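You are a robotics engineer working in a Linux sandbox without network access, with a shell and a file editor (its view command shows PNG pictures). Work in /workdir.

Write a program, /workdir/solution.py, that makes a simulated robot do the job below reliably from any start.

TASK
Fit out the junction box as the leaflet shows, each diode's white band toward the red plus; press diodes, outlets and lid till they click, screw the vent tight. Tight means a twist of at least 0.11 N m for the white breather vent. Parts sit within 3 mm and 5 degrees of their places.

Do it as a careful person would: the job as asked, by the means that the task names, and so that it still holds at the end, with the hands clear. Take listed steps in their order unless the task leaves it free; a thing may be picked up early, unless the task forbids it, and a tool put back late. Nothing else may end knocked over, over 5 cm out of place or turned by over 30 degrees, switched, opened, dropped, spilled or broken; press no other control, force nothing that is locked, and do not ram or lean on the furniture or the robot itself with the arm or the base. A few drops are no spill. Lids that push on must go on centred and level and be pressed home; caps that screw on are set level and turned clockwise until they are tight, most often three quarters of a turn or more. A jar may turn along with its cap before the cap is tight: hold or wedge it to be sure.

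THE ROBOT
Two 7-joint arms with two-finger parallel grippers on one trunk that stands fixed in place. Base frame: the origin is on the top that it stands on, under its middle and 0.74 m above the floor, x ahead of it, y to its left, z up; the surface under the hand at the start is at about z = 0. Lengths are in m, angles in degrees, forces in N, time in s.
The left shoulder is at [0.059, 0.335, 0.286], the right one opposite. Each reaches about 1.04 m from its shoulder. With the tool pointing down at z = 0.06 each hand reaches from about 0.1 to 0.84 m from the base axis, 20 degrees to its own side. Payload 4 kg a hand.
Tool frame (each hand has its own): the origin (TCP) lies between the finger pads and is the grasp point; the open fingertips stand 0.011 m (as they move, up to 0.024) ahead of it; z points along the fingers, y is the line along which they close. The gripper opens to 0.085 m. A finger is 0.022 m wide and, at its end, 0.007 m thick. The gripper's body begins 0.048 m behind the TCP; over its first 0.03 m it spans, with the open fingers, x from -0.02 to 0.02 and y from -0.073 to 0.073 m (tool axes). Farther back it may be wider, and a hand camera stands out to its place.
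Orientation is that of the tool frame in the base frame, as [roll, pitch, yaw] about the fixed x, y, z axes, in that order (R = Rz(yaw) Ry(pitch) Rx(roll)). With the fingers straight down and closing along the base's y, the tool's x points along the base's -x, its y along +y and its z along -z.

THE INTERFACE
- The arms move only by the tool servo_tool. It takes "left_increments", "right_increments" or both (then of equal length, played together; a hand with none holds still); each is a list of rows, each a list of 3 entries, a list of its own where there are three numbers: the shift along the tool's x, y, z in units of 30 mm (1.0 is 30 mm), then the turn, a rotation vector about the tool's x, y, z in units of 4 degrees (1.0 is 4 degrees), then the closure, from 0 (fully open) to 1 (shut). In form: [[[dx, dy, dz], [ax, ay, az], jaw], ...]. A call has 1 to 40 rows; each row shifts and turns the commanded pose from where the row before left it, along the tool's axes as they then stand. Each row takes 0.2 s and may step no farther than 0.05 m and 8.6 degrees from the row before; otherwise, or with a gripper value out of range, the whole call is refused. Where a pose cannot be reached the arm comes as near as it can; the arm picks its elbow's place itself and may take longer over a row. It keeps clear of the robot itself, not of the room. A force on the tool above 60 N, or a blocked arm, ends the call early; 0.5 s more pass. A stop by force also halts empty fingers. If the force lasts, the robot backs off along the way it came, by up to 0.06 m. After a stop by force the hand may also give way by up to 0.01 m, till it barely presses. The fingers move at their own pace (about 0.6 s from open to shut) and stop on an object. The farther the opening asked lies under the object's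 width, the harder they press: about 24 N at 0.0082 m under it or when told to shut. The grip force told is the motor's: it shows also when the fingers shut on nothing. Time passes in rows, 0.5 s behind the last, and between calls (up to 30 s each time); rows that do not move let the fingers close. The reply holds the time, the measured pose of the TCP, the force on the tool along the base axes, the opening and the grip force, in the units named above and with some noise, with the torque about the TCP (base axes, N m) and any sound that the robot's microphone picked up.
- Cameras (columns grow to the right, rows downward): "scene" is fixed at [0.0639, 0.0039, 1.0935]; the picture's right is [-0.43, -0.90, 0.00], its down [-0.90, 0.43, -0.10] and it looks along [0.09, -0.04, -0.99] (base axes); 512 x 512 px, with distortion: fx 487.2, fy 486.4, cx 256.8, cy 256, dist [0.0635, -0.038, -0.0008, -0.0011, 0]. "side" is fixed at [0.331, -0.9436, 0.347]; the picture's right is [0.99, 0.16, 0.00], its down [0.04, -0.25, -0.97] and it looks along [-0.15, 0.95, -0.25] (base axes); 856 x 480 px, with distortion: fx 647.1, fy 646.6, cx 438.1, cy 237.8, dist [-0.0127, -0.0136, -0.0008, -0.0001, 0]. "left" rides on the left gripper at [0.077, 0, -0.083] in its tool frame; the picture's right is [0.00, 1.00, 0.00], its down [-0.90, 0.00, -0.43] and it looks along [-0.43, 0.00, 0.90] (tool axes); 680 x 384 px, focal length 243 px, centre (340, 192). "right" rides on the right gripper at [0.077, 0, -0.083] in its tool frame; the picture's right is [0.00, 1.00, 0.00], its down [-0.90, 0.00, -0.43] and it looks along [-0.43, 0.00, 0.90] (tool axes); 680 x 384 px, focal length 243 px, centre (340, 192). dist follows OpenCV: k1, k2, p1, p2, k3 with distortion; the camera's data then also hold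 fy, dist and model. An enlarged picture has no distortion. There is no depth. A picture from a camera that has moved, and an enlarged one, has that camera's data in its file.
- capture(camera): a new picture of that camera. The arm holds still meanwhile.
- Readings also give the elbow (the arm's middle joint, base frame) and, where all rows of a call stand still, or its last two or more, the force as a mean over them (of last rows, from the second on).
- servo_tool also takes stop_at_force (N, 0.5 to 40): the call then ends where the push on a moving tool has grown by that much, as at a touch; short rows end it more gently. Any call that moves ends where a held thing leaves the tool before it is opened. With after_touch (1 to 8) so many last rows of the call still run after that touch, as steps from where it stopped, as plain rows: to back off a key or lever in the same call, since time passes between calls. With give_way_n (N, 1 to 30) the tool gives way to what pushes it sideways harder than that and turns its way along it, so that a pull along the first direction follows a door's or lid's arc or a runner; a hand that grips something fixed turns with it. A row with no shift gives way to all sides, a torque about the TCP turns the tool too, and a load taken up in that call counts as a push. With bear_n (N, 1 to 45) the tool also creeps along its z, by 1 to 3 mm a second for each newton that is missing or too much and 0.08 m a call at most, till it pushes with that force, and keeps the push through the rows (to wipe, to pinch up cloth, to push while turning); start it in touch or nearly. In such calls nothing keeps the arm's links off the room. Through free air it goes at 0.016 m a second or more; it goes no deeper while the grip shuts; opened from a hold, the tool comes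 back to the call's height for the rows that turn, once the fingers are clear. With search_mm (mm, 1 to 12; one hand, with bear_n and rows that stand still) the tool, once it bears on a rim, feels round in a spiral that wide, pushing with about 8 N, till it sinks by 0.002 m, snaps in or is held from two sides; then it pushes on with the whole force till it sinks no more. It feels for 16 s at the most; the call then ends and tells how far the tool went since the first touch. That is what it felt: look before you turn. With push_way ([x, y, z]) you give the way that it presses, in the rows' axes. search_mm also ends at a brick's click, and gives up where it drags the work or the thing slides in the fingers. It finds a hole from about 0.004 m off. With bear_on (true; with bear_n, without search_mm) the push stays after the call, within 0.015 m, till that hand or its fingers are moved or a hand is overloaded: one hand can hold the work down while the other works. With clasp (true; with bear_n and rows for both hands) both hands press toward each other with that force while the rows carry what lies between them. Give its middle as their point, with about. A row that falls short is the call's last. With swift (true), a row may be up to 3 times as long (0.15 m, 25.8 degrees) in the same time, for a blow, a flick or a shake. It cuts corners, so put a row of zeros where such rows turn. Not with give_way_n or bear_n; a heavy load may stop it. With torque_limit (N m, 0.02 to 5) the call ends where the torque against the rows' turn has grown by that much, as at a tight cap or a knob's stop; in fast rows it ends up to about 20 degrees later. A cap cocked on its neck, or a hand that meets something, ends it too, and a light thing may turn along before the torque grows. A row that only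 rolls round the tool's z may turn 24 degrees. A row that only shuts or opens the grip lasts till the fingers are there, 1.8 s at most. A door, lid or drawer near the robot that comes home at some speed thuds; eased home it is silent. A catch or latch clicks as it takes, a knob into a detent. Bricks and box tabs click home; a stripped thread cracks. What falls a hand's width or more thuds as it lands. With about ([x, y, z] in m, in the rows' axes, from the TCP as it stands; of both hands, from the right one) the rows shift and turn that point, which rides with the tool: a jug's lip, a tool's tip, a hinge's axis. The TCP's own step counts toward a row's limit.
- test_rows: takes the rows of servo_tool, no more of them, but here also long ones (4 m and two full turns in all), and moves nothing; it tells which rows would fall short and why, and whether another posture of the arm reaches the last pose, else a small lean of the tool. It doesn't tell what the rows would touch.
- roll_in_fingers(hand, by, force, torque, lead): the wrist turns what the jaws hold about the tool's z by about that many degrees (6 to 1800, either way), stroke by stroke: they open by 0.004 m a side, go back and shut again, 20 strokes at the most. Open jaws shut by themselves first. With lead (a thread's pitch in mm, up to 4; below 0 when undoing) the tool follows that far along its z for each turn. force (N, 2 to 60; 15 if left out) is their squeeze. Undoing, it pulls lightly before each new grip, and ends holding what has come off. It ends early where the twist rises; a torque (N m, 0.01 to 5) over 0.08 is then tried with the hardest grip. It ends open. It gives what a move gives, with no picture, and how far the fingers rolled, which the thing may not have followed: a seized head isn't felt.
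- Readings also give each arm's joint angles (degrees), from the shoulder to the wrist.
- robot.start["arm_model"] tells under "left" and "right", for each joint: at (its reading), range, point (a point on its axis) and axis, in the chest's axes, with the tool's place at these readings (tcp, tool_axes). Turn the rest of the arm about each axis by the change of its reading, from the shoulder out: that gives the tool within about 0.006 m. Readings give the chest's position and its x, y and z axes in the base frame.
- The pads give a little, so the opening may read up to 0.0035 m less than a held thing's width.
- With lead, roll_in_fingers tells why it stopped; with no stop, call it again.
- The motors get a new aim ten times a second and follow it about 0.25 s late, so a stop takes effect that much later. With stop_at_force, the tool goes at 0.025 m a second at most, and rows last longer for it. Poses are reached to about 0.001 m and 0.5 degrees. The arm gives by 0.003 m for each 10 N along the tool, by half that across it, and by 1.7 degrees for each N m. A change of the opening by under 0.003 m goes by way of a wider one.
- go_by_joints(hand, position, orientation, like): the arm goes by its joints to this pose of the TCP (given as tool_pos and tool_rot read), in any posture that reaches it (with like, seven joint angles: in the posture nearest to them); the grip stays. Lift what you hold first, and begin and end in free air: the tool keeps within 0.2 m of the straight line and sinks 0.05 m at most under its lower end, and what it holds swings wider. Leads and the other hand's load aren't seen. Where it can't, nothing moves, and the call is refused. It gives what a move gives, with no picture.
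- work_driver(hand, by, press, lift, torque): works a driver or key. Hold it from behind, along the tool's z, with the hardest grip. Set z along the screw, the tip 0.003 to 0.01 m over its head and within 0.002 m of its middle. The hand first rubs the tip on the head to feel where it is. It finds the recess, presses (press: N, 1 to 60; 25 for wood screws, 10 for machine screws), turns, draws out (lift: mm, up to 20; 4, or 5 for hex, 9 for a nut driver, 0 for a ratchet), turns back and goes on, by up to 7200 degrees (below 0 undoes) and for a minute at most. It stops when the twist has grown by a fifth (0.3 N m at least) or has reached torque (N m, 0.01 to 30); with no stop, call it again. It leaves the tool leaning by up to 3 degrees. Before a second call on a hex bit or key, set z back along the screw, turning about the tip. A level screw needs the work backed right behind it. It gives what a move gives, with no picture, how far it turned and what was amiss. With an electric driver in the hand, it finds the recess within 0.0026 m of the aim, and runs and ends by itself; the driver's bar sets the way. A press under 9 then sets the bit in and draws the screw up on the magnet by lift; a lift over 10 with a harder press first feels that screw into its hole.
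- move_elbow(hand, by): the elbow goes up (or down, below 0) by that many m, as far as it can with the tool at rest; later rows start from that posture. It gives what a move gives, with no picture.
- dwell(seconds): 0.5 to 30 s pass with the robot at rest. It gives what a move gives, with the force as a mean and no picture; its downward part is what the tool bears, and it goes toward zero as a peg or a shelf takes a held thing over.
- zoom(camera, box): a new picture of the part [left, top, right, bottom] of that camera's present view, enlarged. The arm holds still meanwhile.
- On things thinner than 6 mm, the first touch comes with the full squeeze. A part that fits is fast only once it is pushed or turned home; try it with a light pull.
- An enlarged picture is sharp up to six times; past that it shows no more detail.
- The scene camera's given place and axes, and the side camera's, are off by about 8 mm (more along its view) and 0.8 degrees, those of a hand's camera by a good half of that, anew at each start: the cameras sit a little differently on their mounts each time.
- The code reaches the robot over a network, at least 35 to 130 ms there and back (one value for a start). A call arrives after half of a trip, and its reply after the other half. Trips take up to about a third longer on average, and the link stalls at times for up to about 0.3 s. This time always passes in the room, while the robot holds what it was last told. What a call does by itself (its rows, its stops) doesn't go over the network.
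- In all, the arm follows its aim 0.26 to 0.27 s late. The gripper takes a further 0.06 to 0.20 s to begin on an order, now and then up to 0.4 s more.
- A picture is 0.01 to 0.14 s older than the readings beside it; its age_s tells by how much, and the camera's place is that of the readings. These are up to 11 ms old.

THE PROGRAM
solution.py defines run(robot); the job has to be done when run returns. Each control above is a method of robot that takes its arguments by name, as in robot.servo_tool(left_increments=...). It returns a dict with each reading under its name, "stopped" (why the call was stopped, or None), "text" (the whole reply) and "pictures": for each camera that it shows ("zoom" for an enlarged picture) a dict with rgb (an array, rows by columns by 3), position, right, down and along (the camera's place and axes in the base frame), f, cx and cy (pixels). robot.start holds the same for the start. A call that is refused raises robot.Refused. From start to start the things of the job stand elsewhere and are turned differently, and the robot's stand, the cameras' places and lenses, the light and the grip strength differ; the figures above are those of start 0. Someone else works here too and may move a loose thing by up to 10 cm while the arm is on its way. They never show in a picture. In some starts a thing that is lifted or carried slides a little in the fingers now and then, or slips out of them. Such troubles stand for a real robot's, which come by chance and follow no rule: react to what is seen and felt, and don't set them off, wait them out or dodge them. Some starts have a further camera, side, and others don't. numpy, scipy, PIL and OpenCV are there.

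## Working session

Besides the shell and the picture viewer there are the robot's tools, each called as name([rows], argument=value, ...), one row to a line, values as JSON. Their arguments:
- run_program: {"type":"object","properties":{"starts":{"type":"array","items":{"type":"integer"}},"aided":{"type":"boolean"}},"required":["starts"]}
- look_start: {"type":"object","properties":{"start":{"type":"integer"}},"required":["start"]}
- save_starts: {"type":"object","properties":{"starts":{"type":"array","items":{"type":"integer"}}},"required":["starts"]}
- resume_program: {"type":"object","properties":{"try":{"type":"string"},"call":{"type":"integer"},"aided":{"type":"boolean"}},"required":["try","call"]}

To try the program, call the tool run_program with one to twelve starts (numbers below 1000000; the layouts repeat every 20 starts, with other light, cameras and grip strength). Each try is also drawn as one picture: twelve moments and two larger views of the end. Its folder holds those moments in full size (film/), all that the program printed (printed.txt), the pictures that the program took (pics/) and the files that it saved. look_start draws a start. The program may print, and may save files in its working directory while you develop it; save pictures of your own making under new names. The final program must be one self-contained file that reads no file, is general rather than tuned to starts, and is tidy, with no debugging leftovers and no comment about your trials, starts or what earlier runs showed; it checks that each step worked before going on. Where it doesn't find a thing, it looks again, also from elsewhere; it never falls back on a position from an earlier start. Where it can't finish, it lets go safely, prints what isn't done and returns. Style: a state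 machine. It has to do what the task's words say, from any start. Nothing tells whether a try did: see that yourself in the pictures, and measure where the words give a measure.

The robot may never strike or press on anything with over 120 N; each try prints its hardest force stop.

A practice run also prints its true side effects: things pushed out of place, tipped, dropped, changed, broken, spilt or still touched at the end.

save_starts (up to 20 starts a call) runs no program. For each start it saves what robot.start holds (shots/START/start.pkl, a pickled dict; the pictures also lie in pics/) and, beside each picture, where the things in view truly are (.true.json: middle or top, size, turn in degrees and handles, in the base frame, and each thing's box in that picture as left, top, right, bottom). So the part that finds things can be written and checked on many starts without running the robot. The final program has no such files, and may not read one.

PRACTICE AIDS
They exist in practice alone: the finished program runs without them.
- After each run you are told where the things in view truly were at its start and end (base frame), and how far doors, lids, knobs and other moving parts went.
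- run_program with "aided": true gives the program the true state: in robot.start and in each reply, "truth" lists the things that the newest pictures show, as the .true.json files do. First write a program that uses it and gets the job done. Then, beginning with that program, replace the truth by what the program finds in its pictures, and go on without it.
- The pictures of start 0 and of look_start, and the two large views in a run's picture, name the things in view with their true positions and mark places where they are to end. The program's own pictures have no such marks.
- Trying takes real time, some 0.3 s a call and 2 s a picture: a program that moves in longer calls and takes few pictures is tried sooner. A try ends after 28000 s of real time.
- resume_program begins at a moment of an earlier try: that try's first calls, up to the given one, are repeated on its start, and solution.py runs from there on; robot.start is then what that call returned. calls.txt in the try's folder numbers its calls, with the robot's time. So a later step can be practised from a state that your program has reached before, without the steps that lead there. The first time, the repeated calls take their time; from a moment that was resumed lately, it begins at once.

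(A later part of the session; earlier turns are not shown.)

```bash
cd /workdir; cat src/70_job.py
```

```text
# ---------------------------------------------------------------- the job

IN_HAND = np.array([2, 0.3, 0.25, 0.7, 4, 1.5])
IN_NEST = np.array([1, 1, 0, 0, 0, 1])
IN_SEAT = np.array([0.5, 0.5, 0.2, 0.5, 0.5, 1])
TIGHT, THREAD = 0.16, 1.5    # the twist asked of the vent in N m, and its thread's pitch
SETBACKS_A_STEP = 20
COMPASS = np.array([frame(turn=heading * Z)[:3, 0] for heading in range(0, 360, 30)])
SEARCH_GRID = np.array(list(itertools.product((300, 140, 460), (0, -160, 160, -320, 320, -480, 480), [0.0])))


def stretch(arm, place):
    """How far a place is from where the arm works best."""
    return abs(np.linalg.norm((place - arm.shoulder)[:2]) - 430)


class State(Enum):
    SURVEY = auto()
    CALIBRATE = auto()
    FIND = auto()
    PICK = auto()
    NUDGE = auto()
    SET_DOWN = auto()
    CARRY = auto()
    INSERT = auto()
    PRESS = auto()
    SCREW = auto()
    CHECK = auto()
    RECOVER = auto()
    GIVE_UP = auto()
    FINISH = auto()
    DONE = auto()


AFTER_TROUBLE = {State.GIVE_UP: State.FINISH, State.FINISH: State.DONE}


class Job:
    """The state machine: each state is the method of its name, which returns the next state."""

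    def __init__(self, robot):
        self.robot = robot
        self.arms = [Arm(robot, name) for name in ("left", "right")]
        self.trunk = Shape(MAST + [rod("white", arm.shoulder[:2], 110, (0, 360)) for arm in self.arms], 100)
        self.steps = list(STEPS)
        self.fitted = []             # each fitted part's shape and seat
        self.setbacks = 0
        self.scene_mount = np.eye(4)
        self.scene = self.bench = self.housing = None
        self.sighted = []            # where the scene's camera, uncorrected, has the housing, if it has it
        self.visited = []            # places looked at since the scene's picture was taken
        self.last_seen = None        # where the part in work was seen or left
        self.laid = []               # where parts were last set down
        self.suspects = []           # places near which it may have fallen
        self.clicked = False         # whether it has clicked in its seat
        self.failed = []             # tool poses at which a pick came to nothing
        self.drags = []              # shifts by which it was to be dragged
        self.part = self.clutter = self.grip = self.seat = None
        self.held = None             # the part in the tool's frame

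    def run(self):
        state = State.SURVEY
        while state is not State.DONE:
            try:
                state = getattr(self, state.name.lower())()
            except (Setback, self.robot.Refused) as trouble:
                print(f"{state.name.lower()}: {trouble}")
                self.setbacks += 1
                state = AFTER_TROUBLE.get(state, State.RECOVER)
            if self.setbacks >= SETBACKS_A_STEP and state in (State.RECOVER, State.FIND):
                state = State.GIVE_UP
        print("Not done: " + ", ".join(kind.name for kind, _ in self.steps) if self.steps else "All parts are fitted.")

    # ------------------------------------------------------------ what is known

    @property
    def kind(self):
        return self.steps[0][0]

    @property
    def box_middle(self):
        return apply(self.housing, 20 * Z)

    def assembly(self):
        """The housing and the fitted parts with their poses, once the housing's is known well."""
        if self.bench is None:
            return []
        return [(HOUSING.shape, self.housing)] + [(shape, self.housing @ seat) for shape, seat in self.fitted]

    def room(self, tool, opening, clutter=None):
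        """How much room the hand has at that pose."""
        points = apply(tool, hand_points(opening))
        low = points[points[:, 2] < max(70, points[:, 2].min() + 1)]
        rooms = [self.trunk.distance(points), 4 * low[:, 2]]
        if self.bench:
            rooms += [self.bench.room(points), distance_to(self.assembly(), low)]
        if clutter:
            rooms += [np.maximum(clutter.at(low), (low[:, 2] - 20) / 4)]
        return min(room.min() for room in rooms)

    def off_seat(self):
        """The held part's pose as seen from its seat."""
        return inverse(self.housing @ self.seat) @ self.arm.pose @ self.held

    def lies_flat(self):
        """Whether the part lies squarely on the bench."""
        return self.upward()[0] > 0.99 and apply(self.part, self.kind.shape.corners)[:, 2].min() < 1.5

    def stays_in_seat(self):
        """Whether the part lies in the way into its seat, and is not to be taken out again."""
        seat = self.housing @ frame(self.steps[0][1])
        seat = raised(seat, np.clip(self.part[2, 3] - seat[2, 3], 0, min(self.kind.inside, 5)))
        return ((self.clicked or self.kind is VENT or len(self.failed) < 2)
                and any(alike(seat, pose, 1.5, 9) for pose in self.kind.twins(self.part)))

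    def upward(self):
        """How nearly one of the part's steady sides is up, that side, and the twin pose for which it is."""
        return max(((pose[2, :3] @ up, up, pose) for pose in self.kind.twins(self.part) for up in self.kind.ups),
                   key=lambda option: round(option[0], 6))

    def holding(self):
        """Whether the fingers, told to shut on a part, still have something between them."""
        if self.held is not None:
            self.arm.open_to(0)
        return self.held is not None and self.arm.opening > 2

    def fingers_fit(self):
        """Whether the fingers stand as far apart as the grip has them."""
        return -4 < self.arm.opening - self.grip.width < 1.6

    def failures(self, arm, tool):
        """How often that arm has failed at poses much like this one."""
        return sum(alike(pose, tool, 60, 8) + 0.5 * alike(pose, tool, 60, 70) for other, pose in self.failed if other is arm)

    # ------------------------------------------------------------ moving

    def travel(self, goal, height=CRUISE):
        def room(tool):
            return self.bench.room(apply(tool, hand_points(WIDEST))).min() if self.bench else np.inf

        self.arm.travel(goal, height, room)

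    def bring(self, pose):
        """Takes the held part to a pose, passing over the box."""
        top = max(apply(place, shape.corners)[:, 2].max() for shape, place in self.assembly())
        self.travel(pose @ inverse(self.held), top + 10 + apply(self.held, self.kind.shape.corners)[:, 2].max())

    def park(self):
        if not alike(self.arm.pose, self.arm.berth, 20, 180):
            self.travel(self.arm.berth, ALOFT)
            self.arm.raise_elbow()

    def use(self, arm):
        if arm is not self.arm:
            self.park()
            self.arm = arm

    def approach(self):
        """Brings the open fingers astride the part, looking at it on the way."""
        arm, grip = self.arm, self.grip
        arm.closure = 1 - grip.opening / WIDEST
        self.travel(backed_off(self.part @ grip.pose, 55))
        for distance in (20, 0):
            self.follow()
            if not arm.feel(backed_off(self.part @ grip.pose, distance), 5):
                if not alike(arm.pose, self.part @ grip.pose, 2, 5):
                    raise Setback(f"the fingers meet something beside the {self.kind.name}")
                arm.rise(0.5)
        self.follow()

    def lift(self):
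        """Lifts the gripped part a little; tells whether it came freely, with nothing fixed between the fingers."""
        arm, shift = self.arm, self.way_out()
        if np.linalg.norm(arm.read("moment")) > 0.35 or np.linalg.norm(arm.read("ft_force")[:2]) > 9:
            return False
        if shift.any() and self.lies_flat():
            arm.feel(frame(shift + 1.5 * Z) @ arm.pose, 3)
        return arm.glide(raised(arm.pose, 12), 5, stop_at_force=12)

    def let_go(self, opening=None):
        self.arm.open_to(opening or max(self.grip.width, self.arm.opening) + 8)
        self.last_seen = apply(self.arm.pose @ self.held, self.kind.middle)
        self.held = None
        self.arm.rise(25)

    # ------------------------------------------------------------ looking

    def viewpoints(self, arm, place, radius):
        """Two poses that show all within radius of the place from different sides, or None."""
        options, height = [], max(CRUISE, 2.1 * radius)
        for side, heading in itertools.product(COMPASS, range(0, 360, 30)):
            pose = hand_pose((0, 0, height), heading)
            pose[:2, 3] = (place + 0.65 * height * side - apply(pose, arm.lens.eye))[:2]
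            joints = arm.posture(pose)
            in_view = arm.lens.contains(arm.lens.project(apply(inverse(pose), place + radius * COMPASS))).all()
            if in_view and joints is not None and not self.failures(arm, pose) and self.room(pose, WIDEST) > 25:
                hidden = hidden_by(self.assembly(), apply(pose, arm.lens.eye), place + 8 * COMPASS).mean()
                options.append((pose, side, arm.sign * joints[6], 600 * hidden + 5 * max(0.0, 110 - pose[0, 3])))
        pairs = []
        for first, second in itertools.permutations(options, 2):
            poses, sides, spins, costs = zip(first, second)
            if dot(*sides) < 0.8:
                turning = abs(spins[0] - arm.spin) + abs(spins[1] - spins[0])
                pairs.append((turning + 200 * dot(*sides) + sum(costs), poses))
        return min(pairs, key=lambda pair: pair[0])[1] if pairs else None

    def visit(self, place, radius):
        """Takes the handiest arm to each of two viewpoints of the place, yielding at each."""
        def effort(arm):
            return stretch(arm, place) + 100 * (arm is not self.arm)

        for arm in sorted(self.arms, key=effort):
            poses = self.viewpoints(arm, place, radius)
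            if poses:
                self.use(arm)
                arm.closure = 0.0
                for pose in poses:
                    self.failed.append((arm, pose))
                    self.travel(pose)
                    self.failed.pop()
                    yield
                return

    def views(self, place, radius):
        """Pictures of all within radius of the place, from two sides."""
        return [self.arm.look(place, radius + 27, self.assembly()) for _ in self.visit(place, radius)]

    def scan(self, kind, place, anyhow=False):
        """Places where the thing may be, from a wide look around this one; those in the box first."""
        pictures = self.views(place, 105)
        if not pictures:
            return []
        sightings = locate(pictures, kind, kind.ups, place, 95)
        if anyhow:
            sightings += rummage(pictures, kind, place, 90, self.assembly())
        places = places_of(kind, sightings, 0.18 if anyhow else 0.25)[:4]
        if anyhow:
            places.sort(key=lambda found: any(np.abs(apply(inverse(self.housing), found)[:2]) > (55, 70)))
        return places

    def leads(self):
        """Yields places where the part may be, looking ever harder."""
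        kind = self.kind
        while self.suspects:
            places = self.scan(kind, self.suspects[0], anyhow=True)
            del self.suspects[0]
            yield from places
        if self.last_seen is not None:
            yield self.last_seen
        for afresh in (False, True):
            if afresh:
                self.park()
                self.scene, self.visited = overview(self.robot, self.scene_mount), []
                self.bench = Bench(self.scene, self.housing)
            for place in comb(self.scene, kind, kind.ups if afresh else [Z]) if self.scene else []:
                if all(np.linalg.norm(place - other) > 15 for other in self.visited):
                    yield place
        yield from self.scan(kind, self.box_middle, anyhow=True)
        for place in filter(self.bench.includes, SEARCH_GRID):
            yield from self.scan(kind, place, anyhow=self.setbacks >= SETBACKS_A_STEP // 2)
        yield from apply(self.housing, list(itertools.product((-28, 28), (-45, 0, 45), [20])))

    def inspect(self, place, again=True):
        """Looks closely at a place; tells whether the part in work lies there."""
        kind = self.kind
        pictures = self.views(place, kind.radius + 18)
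        if not pictures:
            return False
        merit, pose = next(iter(locate(pictures, kind, kind.ups, place, 30)), (0, None))
        if merit < 0.6:
            merit, pose = ranked([(merit - 0.1, pose), *rummage(pictures, kind, place, 30, self.assembly())])[0]
        if merit < 0.33:
            return False
        middle = apply(pose, kind.middle)
        if again and merit < 0.7 and np.linalg.norm((middle - place)[:2]) > 20:
            return self.inspect(middle, again=False)
        self.part, self.last_seen, self.clutter = pose, middle, None
        if apply(pose, kind.shape.corners)[:, 2].min() < 4:
            self.clutter = clutter_around(pictures, middle, self.assembly() + [(kind.shape, pose)])
        return True

    def glimpse(self, pose, slack, axes=None):
        """The part's pose from a close look at where it should be; None if it is not there."""
        picture = self.arm.look(apply(pose, self.kind.middle), self.kind.radius + 10, self.assembly())
        pose = fit([picture], self.kind.shape, pose, slack, 2.5, axes)
        return pose if agreement(picture, self.kind.shape, pose) > 0.55 else None

    def follow(self):
        """Measures the lying part anew from where the hand is, unless the box is in the way."""
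        eye = apply(self.arm.pose, self.arm.lens.eye)
        edges = apply(self.part, self.kind.shape.outline(apply(inverse(self.part), eye))[0])
        if hidden_by(self.assembly(), eye, edges).mean() < 0.35:
            self.part = self.sight(self.part, ON_BENCH)

    def sight(self, pose, slack, axes=None):
        pose = self.glimpse(pose, slack, axes)
        if pose is None:
            raise Setback(f"the {self.kind.name} is not where it should be")
        return pose

    def sits_at(self, seat):
        pose = self.glimpse(seat, IN_SEAT)
        return pose is not None and alike(pose, seat, 2, 4)

    def sight_in_hand(self, shift, turn):
        """Measures the part in the fingers anew, and that it has moved there by no more than this."""
        if not self.fingers_fit():
            raise Setback(f"the fingers do not hold the {self.kind.name}")
        tool, before = self.arm.pose, self.held
        self.held = inverse(tool) @ self.sight(tool @ before, IN_HAND, tool @ PADS)
        if not (alike(PADS, self.held @ inverse(before) @ PADS, shift, turn) and alike(before, self.held, shift + 0.8, turn)):
            raise Setback(f"the {self.kind.name} has slid in the fingers")

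    # ------------------------------------------------------------ choosing

    def seat_for(self, arm, grip):
        """Of the seat's twin poses the one that suits the arm and the grip, or None."""
        options = []
        for seat in self.kind.twins(frame(self.steps[0][1])):
< truncated lines 321-352 >
...        if distance_to(assembly[:1], apply(tool, tip_corners(grip.opening))).min() < 0.4:
                continue
            for arm in self.arms:
                cost = grip.cost + scantness(self.kind, grip)
                cost += self.awkwardness(arm, tool) if cost < lowest else 0
                cost += self.tightness(grip) if cost < lowest else 0
                seat = self.seat_for(arm, grip) if cost < lowest and grip.next_up is None else None
                if cost < lowest and (seat is not None or grip.next_up is not None):
                    best, lowest = (arm, grip, seat), cost
        return best

    def choose_drag(self):
        """The part's top, and the stages of a level motion that squares it to the box and gains it most room."""
        edges = apply(self.part, self.kind.shape.points)
        top = edges[edges[:, 2] > edges[:, 2].max() - 2].mean(axis=0)
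        around = np.vstack([edges[::5] + 12 * side for side in COMPASS])
        axis = min((inverse(self.housing) @ self.part)[:3, :3].T, key=lambda column: abs(column[2]))
        turn = 45 - (np.degrees(np.arctan2(axis[1], axis[0])) + 45) % 90

        def stages(shift):
            return [frame(top + share * shift, share * turn * Z) @ frame(-top) for share in (0, 0.2, 0.5, 1)]

        def drawback(shift):
            caught = np.mean([distance_to(self.assembly(), apply(stage, edges)) < -1 for stage in stages(shift)])
            beside = apply(stages(shift)[-1], around)
            rooms = [distance_to(self.assembly(), beside), self.trunk.distance(beside) / 4]
            room = np.min(rooms + [self.clutter.at(beside)] if self.clutter else rooms, axis=0).clip(max=8).mean()
            repeats = sum(shift @ other > 300 for other in self.drags)
            return 1000 * caught - 5 * room + 8 * repeats + np.linalg.norm(top + shift - self.box_middle) / 5

        self.drags.append(min(22 * COMPASS @ self.housing[:3, :3].T, key=drawback))
        return top, stages(self.drags[-1])

    def choose_touch(self, top, stages):
        """The arm, and the pose of its shut fingers on the part's top, that have room through these stages."""
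        options = []
        for heading, offset in itertools.product(range(0, 360, 30), square(0, 2, 3).reshape(-1, 3)):
            tool = hand_pose(top + offset + fingertip(0) * Z, heading_of(self.housing) + heading)
            room = min(self.room(stage @ tool, 0) for stage in stages)
            for arm in self.arms if room > 0.8 else []:
                awkward = max(self.awkwardness(arm, stage @ tool) for stage in (stages[0], stages[-1]))
                options.append((squeeze(room) + offset @ offset + awkward, arm, tool))
        cost, arm, tool = min(options, key=lambda option: option[0], default=(np.inf, None, None))
        if cost == np.inf:
            self.setbacks += SETBACKS_A_STEP // 4
            raise Setback(f"the fingers cannot get at the {self.kind.name}")
        return arm, tool

    def suits(self, arm, tool, opening):
        """Whether the arm can work at that pose over bare bench."""
        return (arm.posture(tool) is not None and arm.posture(raised(tool, 70)) is not None
                and not self.failures(arm, tool) and self.room(tool, opening, self.bench.gaps) > 3.5)

    def choose_spot(self, up):
        """A pose on bare bench where the held part can be left with that axis up, and be taken again."""
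        arm, kind = self.arm, self.kind
        places = np.array(list(itertools.product(range(160, 460, 15), range(-330, 331, 15), [0])), float)
        costs = [np.linalg.norm(place - arm.pose[:3, 3]) / 10 + stretch(arm, place) / 5 for place in places]
        costs -= np.minimum(self.bench.gaps.at(places), kind.radius + 40)
        costs += sum(1000 * (np.linalg.norm(places - other, axis=1) < 2 * kind.radius + 30) for other in self.laid)
        steady = max(kind.ups, key=lambda axis: axis @ up)
        next_grips = [grip for grip in grips(kind, steady, [0], [0]) if grip.cost == 0]
        for place in places[np.argsort(costs)]:
            options = []
            for heading in range(0, 360, 15):
                spot, settled = (frame(place, heading * Z) @ kind.resting(axis) for axis in (up, steady))
                tool = spot @ inverse(self.held)
                if (self.bench.gaps.at(apply(spot, kind.shape.corners)).min() > 6
                        and self.suits(arm, tool, self.grip.opening)
                        and any(self.suits(taker, settled @ grip.pose, grip.opening)
                                for taker in self.arms for grip in next_grips)):
                    joints = arm.posture(tool)
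                    options.append((abs(arm.sign * joints[6] - arm.spin) + abs(joints[4]), heading, spot))
            if options:
                return min(options)[2]
        raise Setback("there is no room to set the part down")

    def way_out(self):
        """The least level shift after which the part can be lifted without catching on the box."""
        column = np.vstack([apply(raised(self.part, lift), self.kind.shape.points[::3]) for lift in range(2, 40, 6)])

        def cost(shift):
            return np.linalg.norm(shift) + squeeze(distance_to(self.assembly(), column + shift).min())

        shifts = [-length * self.housing[:3, 0] for length in range(0, 30, 3)]
        return min(shifts, key=cost)

    # ------------------------------------------------------------ the states

    def survey(self):
        for self.arm in self.arms:
            self.park()
        self.scene_mount[:] = np.eye(4)
        self.scene = overview(self.robot, self.scene_mount)
        self.sighted = [place - HOUSING.middle for place in comb(self.scene, HOUSING, [Z])[:1]]
        scanned = (place for cell in SEARCH_GRID for place in self.scan(HOUSING, cell))
        place = next(itertools.chain(self.sighted, scanned), None)
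        if place is None:
            self.setbacks += SETBACKS_A_STEP // 2
            raise Setback("the housing is not to be seen")
        self.housing = frame(place * (1, 1, 0))
        return State.CALIBRATE

    def calibrate(self):
        """Finds how each camera sits on its mount, from several views of the empty housing."""
        rough = self.housing[:3, 3]
        for arm in self.arms:
            self.use(arm)
            pictures, poses = [], []
            for spin, aside, height in ((-80, 0, 110), (-80, 90, 210), (80, -90, 210), (80, 0, 110)):
                self.travel(hand_pose(rough + height * Z, arm.bearing(rough) + 180 + spin) @ frame((-30, aside, 0)))
                picture = arm.look(rough + 20 * Z, 110)
                for _, pose in locate([picture], HOUSING, [Z], rough, 45)[:1]:
                    pictures.append(picture)
                    poses.append(fit_at_any_depth(picture, HOUSING.shape, levelled(pose)))
            if len(pictures) < 3:
                raise Setback("the hand's camera does not find the housing")
            self.housing = fit_mount(pictures, HOUSING.shape, poses)
            if min(agreement(picture, HOUSING.shape, self.housing) for picture in pictures) < 0.55:
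                raise Setback("the views of the housing disagree")
        for place in self.sighted:
            self.scene_mount[:] = inverse(self.scene.given) @ frame(self.housing[:3, 3] - place) @ self.scene.given
        self.bench = Bench(self.scene, self.housing)
        return State.FIND

    def find(self):
        for place in self.leads():
            if self.bench.includes(place):
                found = self.inspect(place)
                self.visited.append(place)
                if found:
                    return State.PICK
        self.setbacks += SETBACKS_A_STEP // 2
        raise Setback(f"no {self.kind.name} is to be seen")

    def pick(self):
        """Grips the part, and lifts it unless it lies in its seat already."""
        choice = self.choose_grip() if len(self.failed) < 4 + 2 * len(self.drags) else None
        if choice is None:
            return State.NUDGE
        arm, self.grip, self.seat = choice
        grip, stays = self.grip, self.stays_in_seat()
        self.failed.append((arm, self.part @ grip.pose))
        self.use(arm)
        self.approach()
        arm.open_to(0)
        self.held = inverse(arm.pose) @ self.part
        self.held[1, 3] -= (self.held @ grip.pose @ PADS)[1, 3]
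        if not (self.fingers_fit() and (stays or self.lift())):
            self.let_go(grip.opening)
            raise Setback(f"the {self.kind.name} does not come up in the fingers as it should")
        if stays:
            return State.INSERT
        self.sight_in_hand(4, 12)
        self.failed, self.drags, self.suspects, self.clicked = [], [], [], False
        return State.CARRY if grip.next_up is None else State.SET_DOWN

    def nudge(self):
        """Drags a part that cannot be gripped toward more room, by a light push on its top."""
        top, stages = self.choose_drag()
        arm, tool = self.choose_touch(top, stages)
        self.setbacks += 1
        self.use(arm)
        arm.closure = 1.0
        self.travel(raised(tool, 30))
        if arm.feel(raised(tool, 4), 5) and not arm.feel(raised(tool, -8), 1):
            arm.bear(4, 6)
            arm.glide(stages[-1] @ arm.pose, 2, stop_at_force=8)
            self.last_seen = apply(stages[-2], self.last_seen)
        arm.rise(45)
        return State.FIND

    def set_down(self):
        """Stands the part on bare bench, turned as the grip allows, to take it anew."""
        arm = self.arm
        spot = self.choose_spot(Z if self.grip.next_up is None else self.grip.next_up)
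        self.setbacks += 1
        self.failed.append((arm, spot @ inverse(self.held)))
        self.bring(raised(spot, 30))
        self.failed.pop()
        seen = self.glimpse(arm.pose @ self.held, IN_HAND, arm.pose @ PADS)
        if seen is not None:
            self.held = inverse(arm.pose) @ seen
        if arm.feel(raised(spot @ inverse(self.held), 4), 5):
            arm.feel(raised(spot @ inverse(self.held), -4), 1)
        self.let_go()
        self.laid = self.laid[-1:] + [self.last_seen]
        return State.FIND

    def carry(self):
        """Brings the part just over its seat, measuring both with the same camera."""
        arm, kind = self.arm, self.kind
        self.bring(raised(self.housing @ self.seat, max(kind.entry + 10, RIM + 10 - self.seat[2, 3])))
        self.sight_in_hand(1.2, 5)
        picture = arm.look(self.box_middle, 85, self.assembly()[1:] + [(kind.shape, arm.pose @ self.held)])
        self.housing = fit([picture], HOUSING.shape, self.housing, IN_NEST, 1.5)
        for tolerance in (0.4, 0.5, 0.6, 0.7):
            arm.feel(raised(self.housing @ self.seat @ inverse(self.held), kind.entry + 2.5), 5)
            if np.hypot(*self.off_seat()[:2, 3]) < tolerance:
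                break
        return State.INSERT

    def insert(self):
        """Lowers the part till it touches, and feels for the way in if it does not sink."""
        arm, kind = self.arm, self.kind
        arm.heard = ""
        arm.feel(raised(arm.pose, kind.halt - self.off_seat()[2, 3] - 2), 1.5)
        arm.bear(6, 6)
        for force in (10, 12, 14):
            if arm.heard_click or self.off_seat()[2, 3] < kind.inside:
                break
            arm.bear(force, 5, search_mm=3)
            arm.bear(force - 2, 8)
        if self.off_seat()[2, 3] > kind.inside and not arm.heard_click:
            self.suspects = [self.box_middle]
            raise Setback(f"the {kind.name} does not go in")
        if kind is VENT:
            return State.SCREW
        self.let_go()
        self.clicked |= arm.heard_click
        return State.PRESS if kind.clicks and not self.clicked else State.CHECK

    def press(self):
        """Presses on the part's top with the shut fingers till it clicks."""
        arm, kind = self.arm, self.kind
        top = hand_pose(apply(self.housing @ self.seat, (kind.top + fingertip(0)) * Z), heading_of(arm.pose @ DOWN))
        arm.open_to(0)
        if arm.opening > 3:
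            arm.open_to(60)
            raise Setback(f"the {kind.name} stands out of its seat")
        arm.feel(raised(top, arm.pose[2, 3] - top[2, 3]), 5)
        arm.feel(raised(top, -3), 2)
        for force in (22, 32, 42):
            arm.bear(force, 10)
            if arm.heard_click:
                break
        self.clicked = arm.heard_click or arm.pose[2, 3] - top[2, 3] < 0.5
        arm.rise(15)
        arm.open_to(60)
        if not self.clicked:
            raise Setback(f"the {kind.name} does not click")
        return State.CHECK

    def screw(self):
        """Turns the vent clockwise till its twist has risen."""
        arm = self.arm
        for _ in range(3):
            arm.reading = self.robot.roll_in_fingers(hand=arm.name, by=900, force=15, torque=TIGHT, lead=THREAD)
            if arm.reading["stopped"]:
                break
        reason = arm.reading["stopped"] or "the twist does not rise"
        self.let_go()
        if "rose to the torque" not in reason:
            raise Setback(f"the vent is not tight: {reason}")
        return State.CHECK

    def check(self):
        """Looks whether the part sits in its seat, if need be from several sides."""
        seat = self.housing @ self.seat
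        views = itertools.chain([None], self.visit(apply(seat, self.kind.middle), self.kind.radius))
        if not any(self.sits_at(seat) for _ in views):
            raise Setback(f"the {self.kind.name} does not sit in its seat")
        self.fitted.append((self.steps.pop(0)[0].shape, self.seat))
        self.setbacks, self.last_seen, self.clicked = 0, None, False
        self.failed, self.drags, self.suspects = [], [], []
        return State.FIND if self.steps else State.FINISH

    def recover(self):
        """Backs off, and sets down what is still held; a part that is gone is first sought where the hand has been."""
        arm = self.arm
        if self.bench is None:
            return State.SURVEY
        if self.holding():
            arm.rise(20)
            return State.SET_DOWN
        if self.held is not None:
            place = np.mean([arm.pose, *arm.way_back()[:3]], axis=0)[:3, 3] * (1, 1, 0)
            away = np.linalg.norm(place - self.housing[:3, 3])
            self.suspects = [self.box_middle] * int(away < 200) + [place] * int(away > 50)
            self.held = self.scene = self.last_seen = None
        arm.rise(max(0.0, CRUISE - arm.pose[2, 3]))
        return State.FIND

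    def give_up(self):
        if self.holding():
            self.set_down()
        return State.FINISH

    def finish(self):
        """Lowers what may still be held till it touches, and takes the hand away."""
        if self.holding():
            self.arm.feel(raised(self.arm.pose, -self.arm.pose[2, 3]), 5)
            self.let_go()
        self.arm.rise(max(0.0, CRUISE - self.arm.pose[2, 3]))
        self.park()
        return State.DONE


def run(robot):
    Job(robot).run()
```

```bash
cd /workdir; sed -n 315,360p src/70_job.py; cat src/00_head.py src/10_geom.py src/20_parts.py
```

```text
    # ------------------------------------------------------------ choosing

    def seat_for(self, arm, grip):
        """Of the seat's twin poses the one that suits the arm and the grip, or None."""
        options = []
        for seat in self.kind.twins(frame(self.steps[0][1])):
            joints = arm.posture(self.housing @ seat @ grip.pose)
            if joints is not None:
                options.append((-abs(joints[6]), seat))
        return next((seat for _, seat in ranked(options)
                     if self.room(raised(self.housing @ seat @ grip.pose, self.kind.halt), grip.width + 6) > 0.5), None)

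    def tightness(self, grip):
        """What the lack of room for a grip costs; too much where the fingers would meet the box, open or closing."""
        tool = self.part @ grip.pose
        closing = self.room(tool, grip.width - 1)
        if closing < 0.4 or self.room(tool, grip.opening) < 0.4:
            return np.inf
        return squeeze(min(closing, self.room(tool, grip.opening, self.clutter)))

    def awkwardness(self, arm, tool):
        """What it costs to take a part with that arm and pose."""
        joints = arm.posture(tool)
        if joints is None or arm.posture(backed_off(tool, 70)) is None:
            return np.inf
        change = abs(arm.sign * joints[6] - arm.spin) / 100 if arm is self.arm else 15
        return change + 20 * self.failures(arm, tool) + stretch(arm, tool[:3, 3]) / 10

    def choose_grip(self):
        """The best arm and grip for the part as it lies and the seat that goes with them, or None."""
        _, up, self.part = self.upward()
        ways, stays, assembly = grips(self.kind, up), self.stays_in_seat(), self.assembly()
        if not self.lies_flat():
            ways = [grip for grip in ways if (grip.next_up is None) == stays]
        best, lowest = None, 400
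        for grip in itertools.takewhile(lambda way: way.cost < lowest, ways):
            tool = self.part @ grip.pose
            if distance_to(assembly[:1], apply(tool, tip_corners(grip.opening))).min() < 0.4:
                continue
            for arm in self.arms:
                cost = grip.cost + scantness(self.kind, grip)
                cost += self.awkwardness(arm, tool) if cost < lowest else 0
                cost += self.tightness(grip) if cost < lowest else 0
                seat = self.seat_for(arm, grip) if cost < lowest and grip.next_up is None else None
                if cost < lowest and (seat is not None or grip.next_up is not None):
                    best, lowest = (arm, grip, seat), cost
import itertools
import re
from dataclasses import dataclass, field
from enum import Enum, auto
from functools import lru_cache

import cv2
import numpy as np
from scipy import ndimage
from scipy.optimize import least_squares
from scipy.spatial.transform import Rotation
# ---------------------------------------------------------------- frames and solids

X, Y, Z = np.eye(3)


def frame(at=(0, 0, 0), turn=(0, 0, 0)):
    """A rigid pose from a place and a rotation vector."""
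    pose = np.eye(4)
    pose[:3, :3] = cv2.Rodrigues(np.radians(np.asarray(turn, float)))[0]
    pose[:3, 3] = at
    return pose


def inverse(pose):
    return np.linalg.inv(pose)


def apply(pose, points):
    return np.asarray(points, float) @ pose[:3, :3].T + pose[:3, 3]


def turn_of(pose):
    return Rotation.from_matrix(pose[:3, :3]).as_rotvec(degrees=True)


def heading_of(pose):
    return np.degrees(np.arctan2(pose[1, 0], pose[0, 0]))


def levelled(pose):
    return frame(pose[:3, 3], heading_of(pose) * Z)


def upturned(axis):
    """The least turn that makes an axis point up."""
    return frame(turn=Rotation.align_vectors([Z], [axis])[0].as_rotvec(degrees=True))


def alike(pose, other, shift, turn):
    """Whether two poses differ by no more than that shift and turn."""
    step = inverse(pose) @ other
    return np.linalg.norm(step[:3, 3]) <= shift and np.linalg.norm(turn_of(step)) <= turn


def unit(vectors):
    return vectors / np.maximum(np.linalg.norm(vectors, axis=-1, keepdims=True), 1e-9)


def dot(a, b):
    return np.sum(a * b, axis=-1)


class Prism:
    """A convex anticlockwise outline, drawn out along one axis."""

    def __init__(self, colour, outline, span, axis=2, fillet=0.0):
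        self.colour, self.fillet = colour, fillet
        self.flat = span[1] - span[0] < 0.1
        self.round = len(outline) > 8
        axes = np.roll(np.eye(3), axis + 1, axis=1)
        ring = np.asarray(outline, float) @ axes[:2]
        self.axis = axes[2]
        self.rings = [ring + end * self.axis for end in span]
        self.corners = np.vstack(self.rings)
        self.sides = unit(np.cross(np.roll(ring, -1, axis=0) - ring, self.axis))
        self.normals = np.vstack([self.sides, -self.axis, self.axis])
        self.offsets = np.r_[dot(self.sides, ring), -span[0], span[1]]

    def distance(self, points):
        """How far points are outside at least; below zero inside."""
        return (points @ self.normals.T - self.offsets).max(axis=-1)

    def normal_at(self, point):
        return self.normals[np.argmax(self.normals @ point - self.offsets)]

    def entry(self, origin, rays):
        """At what multiple of each ray it enters the prism; infinite where it misses."""
        slope = rays @ self.normals.T + 1e-12
        crossing = (self.offsets - self.normals @ origin) / slope
        near = np.where(slope < 0, crossing, 0).max(axis=-1)
        far = np.where(slope > 0, crossing, np.inf).min(axis=-1)
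        return np.where(near < far, near, np.inf)

    def edges(self):
        """Yields each edge's ends, its two faces' normals and whether it is a true corner."""
        low, high = self.rings
        for i, side in enumerate(self.sides):
            j = (i + 1) % len(low)
            yield high[i], high[j], self.axis, side, True
            if not self.flat:
                yield low[i], low[j], -self.axis, side, True
                yield low[i], high[i], self.sides[i - 1], side, not self.round


def box(colour, x, y, z, fillet=0.0):
    """Each extent is a pair of ends, or a length about zero."""
    x, y, z = (sorted(e) if np.ndim(e) else (-e / 2, e / 2) for e in (x, y, z))
    return Prism(colour, [(x[0], y[0]), (x[1], y[0]), (x[1], y[1]), (x[0], y[1])], z, 2, fillet)


def rod(colour, centre, diameter, span, axis=2, fillet=0.0):
    angles = np.linspace(0, 2 * np.pi, 24, endpoint=False)
    outline = centre + 0.503 * diameter * np.c_[np.cos(angles), np.sin(angles)]
    return Prism(colour, outline, span, axis, fillet)


class Shape:
    """A union of prisms, with sample points along the edges that a picture can show."""

    def __init__(self, prisms, spacing=1.0):
        self.prisms, self.solids = prisms, [prism for prism in prisms if not prism.flat]
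        self.normals = np.vstack([prism.normals for prism in self.solids])
        self.offsets = np.concatenate([prism.offsets for prism in self.solids])
        self.splits = np.cumsum([len(prism.offsets) for prism in self.solids[:-1]])
        self.corners = np.vstack([prism.corners for prism in prisms])
        table = np.vstack([self._samples(prism, spacing) for prism in prisms])
        self.points, self.tangents, self.first, self.second = np.hsplit(table[:, :12], 4)
        self.sharp, self.flat, self.fillets = table[:, 12] > 0, table[:, 13] > 0, table[:, 14:]

    def _samples(self, prism, spacing):
        rows = []
        for a, b, first, second, sharp in prism.edges():
            count = max(1, round(np.linalg.norm(b - a) / spacing))
            rest = np.r_[unit(b - a), first, second, sharp, prism.flat, prism.fillet * sharp]
            rows += [np.r_[a + (b - a) * (i + 0.5) / count, rest] for i in range(count)]
        rows = np.array(rows)
        for other in self.prisms:
            if other is not prism and other.colour == prism.colour:
                for a, b in ((0.1, -0.005), (-0.005, 0.1)):
                    beside = rows[:, :3] + a * rows[:, 6:9] + b * rows[:, 9:12]
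                    rows = rows[other.distance(beside) > 0]
        return rows

    def distance(self, points):
        heights = self.normals @ points.reshape(-1, 3).T - self.offsets[:, None]
        return np.min([faces.max(axis=0) for faces in np.split(heights, self.splits)], axis=0)

    def hides(self, eye, points):
        return np.any([prism.entry(eye, points - eye) < 1 for prism in self.solids], axis=0)

    def outline(self, eye):
        """Points, tangents and weights of the edges that can be seen from the eye."""
        sight = unit(eye - self.points)
        first, second = dot(self.first, sight) > 0, dot(self.second, sight) > 0
        rim = first != second
        outward = self.first + self.second
        across = unit(np.cross(self.tangents, sight))
        bulge = np.where(rim[:, None], across * np.sign(dot(across, outward))[:, None], unit(outward))
        points = self.points + self.fillets * (bulge - outward)
        seen = rim | (first & self.sharp)
        seen[seen] = ~self.hides(eye, (self.points + 0.1 * outward)[seen])
        weights = np.where(rim | self.flat, 1.0, 0.4)
        return points[seen], self.tangents[seen], weights[seen]


def distance_to(things, points):
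    """How far points are outside all these shapes, each given with its pose."""
    return np.min([shape.distance(apply(inverse(pose), points)) for shape, pose in things], axis=0)


def hidden_by(things, eye, points):
    hidden = np.zeros(points.shape[:-1], bool)
    for shape, pose in things:
        back = inverse(pose)
        hidden |= shape.hides(apply(back, eye), apply(back, points))
    return hidden
# ---------------------------------------------------------------- the parts

BOTH = (1, -1)
FLOOR, RIM = 10.0, 36.0      # the housing's floor and rim over the bench
ROW, PITCH = 6.0, 26.0       # the row of terminals in the housing


def about(middle, length):
    return middle - length / 2, middle + length / 2


def print_on(height):
    return height, height + 0.02


def housing_shape():
    """The housing in its nest: x points away from the notches, y toward the red plus."""
    ink, wall, front = print_on(FLOOR + 0.3), (6, RIM), (-50, -47)
    prisms = [box("red", about(37, 14.4), about(52, 4.4), ink),
              box("red", about(37, 4.4), about(52, 14.4), ink),
              box("blue", about(37, 4.4), about(-52, 14.4), ink),
              box("nest", 132, 168, (0, 5.6), 0.5),
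              box("black", 100, 132, (6, FLOOR), 0.5),
              box("black", (47, 50), 132, wall, 0.5),
              box("black", front, 132, (6, 16), 0.5)]
    prisms += [box("black", front, y, wall, 0.5) for y in ((-66, -45.4), (-32.6, 30.6), (47.4, 66))]
    for y in (PITCH, 0, -PITCH):
        prisms += [box("white", about(37, 1.15), about(y, 20.4), ink),
                   box("white", about(37, 10.4), (y + 3.8, y + 6.15), ink),
                   Prism("white", [(31.65, y - 5.25), (42.35, y - 5.25), (37, y + 4.2)], ink)]
    for side in BOTH:
        prisms += [box("black", 100, (side * 63, side * 66), wall, 0.5),
                   box("nest", (side * 50.6, side * 58.6), 106, (5, 16), 0.5),
                   box("nest", 80, (side * 66.6, side * 74.6), (5, 16), 0.5)]
        prisms += [rod("black", (ROW + side * 13, k * PITCH), 5, (9, 16.5), fillet=1)
                   for k in (-1.5, -0.5, 0.5, 1.5)]
    return Shape(prisms, 1.5)


def block_shape():
    prisms = [box("cream", 39.9, 17.9, print_on(-0.02)), box("ivory", 40, 18, (0, 6)), box("brass", 40, 18, (6, 10))]
    for side in BOTH:
        prisms += [rod("hole", (side * 13, 0), 5.5, print_on(10)),
                   rod("hole", (0, side * 5), 3.4, print_on(10))]
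    return Shape(prisms)


def diode_shape():
    """The white band is at +y."""
    return Shape([box("black", 14, (-11.5, 6.3), (7, 19), 0.8), box("white", 14, (6.3, 11.5), (7, 19), 0.8)]
                 + [rod("steel", (0, side * 8), 3, (0, 7), fillet=0.6) for side in BOTH], 0.7)


def outlet_shape(colour, web, tip):
    """The origin is under the groove that takes the wall; the copper strip points along x."""
    axis = (0, 10)
    return Shape([box(colour, (1.8, 4.9), 22, (0, 20), 0.2), box(colour, (-4.9, -1.8), 22, (0, 20), 0.2),
                  box(colour, 9, web, (0, 20)), box("copper", (4.9, 38), 7.8, (4.2, 5.4)),
                  rod("black", axis, 15.3, (-13.4, -4.9), 0, 1), rod(colour, axis, 17.8, (-27.2, -13.4), 0, 1.5),
                  rod("black", axis, tip, (-40, -27.2), 0, 1.5)])


def lid_shape():
    prisms = [box("black", 100, 132, (6, 9.5), 0.8), box("black", 93, 125, (0, 6)),
              rod("black", (0, 0), 23.4, (9, 21.5), fillet=0.3), rod("hole", (0, 0), 11, print_on(21.5))]
    prisms += [box("black", about(8 * k, 3.4), (side * 13.4, side * 50), (9, 22), 0.6)
               for k in range(-2, 3) for side in BOTH]
    return Shape(prisms, 2.0)


def vent_shape():
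    return Shape([rod("white", (0, 0), 21.7, (7, 18.8), fillet=0.8), rod("steel", (0, 0), 10, (0, 7), fillet=0.8),
                  rod("grey", (0, 0), 12, print_on(18.8))])


@dataclass
class Span:
    """A line through a part along which the fingers can close on it."""
    centre: tuple
    axis: np.ndarray
    width: float
    fits_in: bool = False    # whether the fingers have room at the part's seat


@dataclass(eq=False)
class Kind:
    """A sort of thing. Its origin is at its bottom when it is upright."""
    name: str
    shape: Shape
    period: float            # the turn about z after which it is the same again
    ups: list                # which of its axes may point up when it lies on the bench
    spans: list = field(default_factory=list)
    shelf: float = 0.0       # to fit it, the fingertips stay this far over its bottom
    entry: float = 0.0       # how far over its seat it stops when it misses the way in
    inside: float = 0.0      # how far over its seat it stops at most when it has found the way in
    clicks: bool = False
    halt: float = 0.0        # how far over its seat the fingers have to let it go
    tilt: float = 0.0        # from what tilt it settles by itself when it is turned over

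    def __post_init__(self):
        low, high = self.shape.corners.min(axis=0), self.shape.corners.max(axis=0)
        self.middle, self.top = (low + high) / 2, high[2]
        self.bounds = np.array(list(itertools.product(*zip(low, high), [1]))).T
        self.symmetries = np.array([frame(turn=heading * Z) for heading in np.arange(0, 360, self.period)])
        self.radius = np.linalg.norm(self.shape.corners - self.middle, axis=1).max()

    def twins(self, pose):
        """The poses in which it is the same as in this one."""
        return pose @ self.symmetries

    def apart(self, pose, other):
        """How far its corners are in one pose from those in the other."""
        return np.linalg.norm((self.twins(pose) - other) @ self.bounds, axis=1).mean(axis=1).min()

    def resting(self, up):
        """Its pose on the bench, with that axis up and its middle over the origin."""
        pose = upturned(up)
        return frame((*-apply(pose, self.middle)[:2], -(self.shape.corners @ up).min())) @ pose


def outlet(colour, web, tip):
    nut = (-20.3, 0, 10)
    spans = [Span((0, 0, 19), Y, 22, True), Span(nut, Y, 17.8), Span(nut, Z, 17.8), Span((-1, 0, 6), X, 78)]
    return Kind(f"{colour} outlet", outlet_shape(colour, web, tip), 360, [Z, Y, -Y, -Z], spans,
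                shelf=12, entry=20, inside=14, clicks=True, halt=9, tilt=26)


HOUSING = Kind("housing", housing_shape(), 360, [Z])
BLOCK = Kind("terminal block", block_shape(), 180, [Z, Y, X, -Z],
             [Span((0, 0, 5), X, 40, True), Span((0, 0, 5), Y, 18), Span((0, 0, 5), Z, 10)],
             shelf=2, entry=6.5, inside=3)
DIODE = Kind("diode", diode_shape(), 360, [Z, X, -X, Y, -Y, -Z],
             [Span((0, 0, 13), X, 14, True), Span((0, 0, 13), Y, 23), Span((0, 0, 9.5), Z, 19)],
             shelf=9, entry=7, inside=4, clicks=True)
RED_OUTLET, BLUE_OUTLET = outlet("red", 16, 13.3), outlet("blue", 12, 10)
LID = Kind("lid", lid_shape(), 180, [Z], [Span((0, 0, 18.5), X, 23.4, True)],
           shelf=11.5, entry=6, inside=3, clicks=True)
VENT = Kind("vent", vent_shape(), 15, [Z, X, -Z],
            [Span((0, 0, 13), frame(turn=a * Z)[:3, 0], 21.7, True) for a in range(0, 180, 30)],
            shelf=9, entry=7, inside=5.5)

# The leaflet's steps in their order: each part and its seat in the housing.
STEPS = ([(BLOCK, (ROW, k * PITCH, FLOOR)) for k in (1.5, 0.5, -0.5, -1.5)]
         + [(DIODE, (ROW, k * PITCH, FLOOR + 3)) for k in (1, 0, -1)]
         + [(RED_OUTLET, (-48.5, 39, 16)), (BLUE_OUTLET, (-48.5, -39, 16)),
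            (LID, (0, 0, RIM - 6)), (VENT, (0, 0, 45.7))])
```

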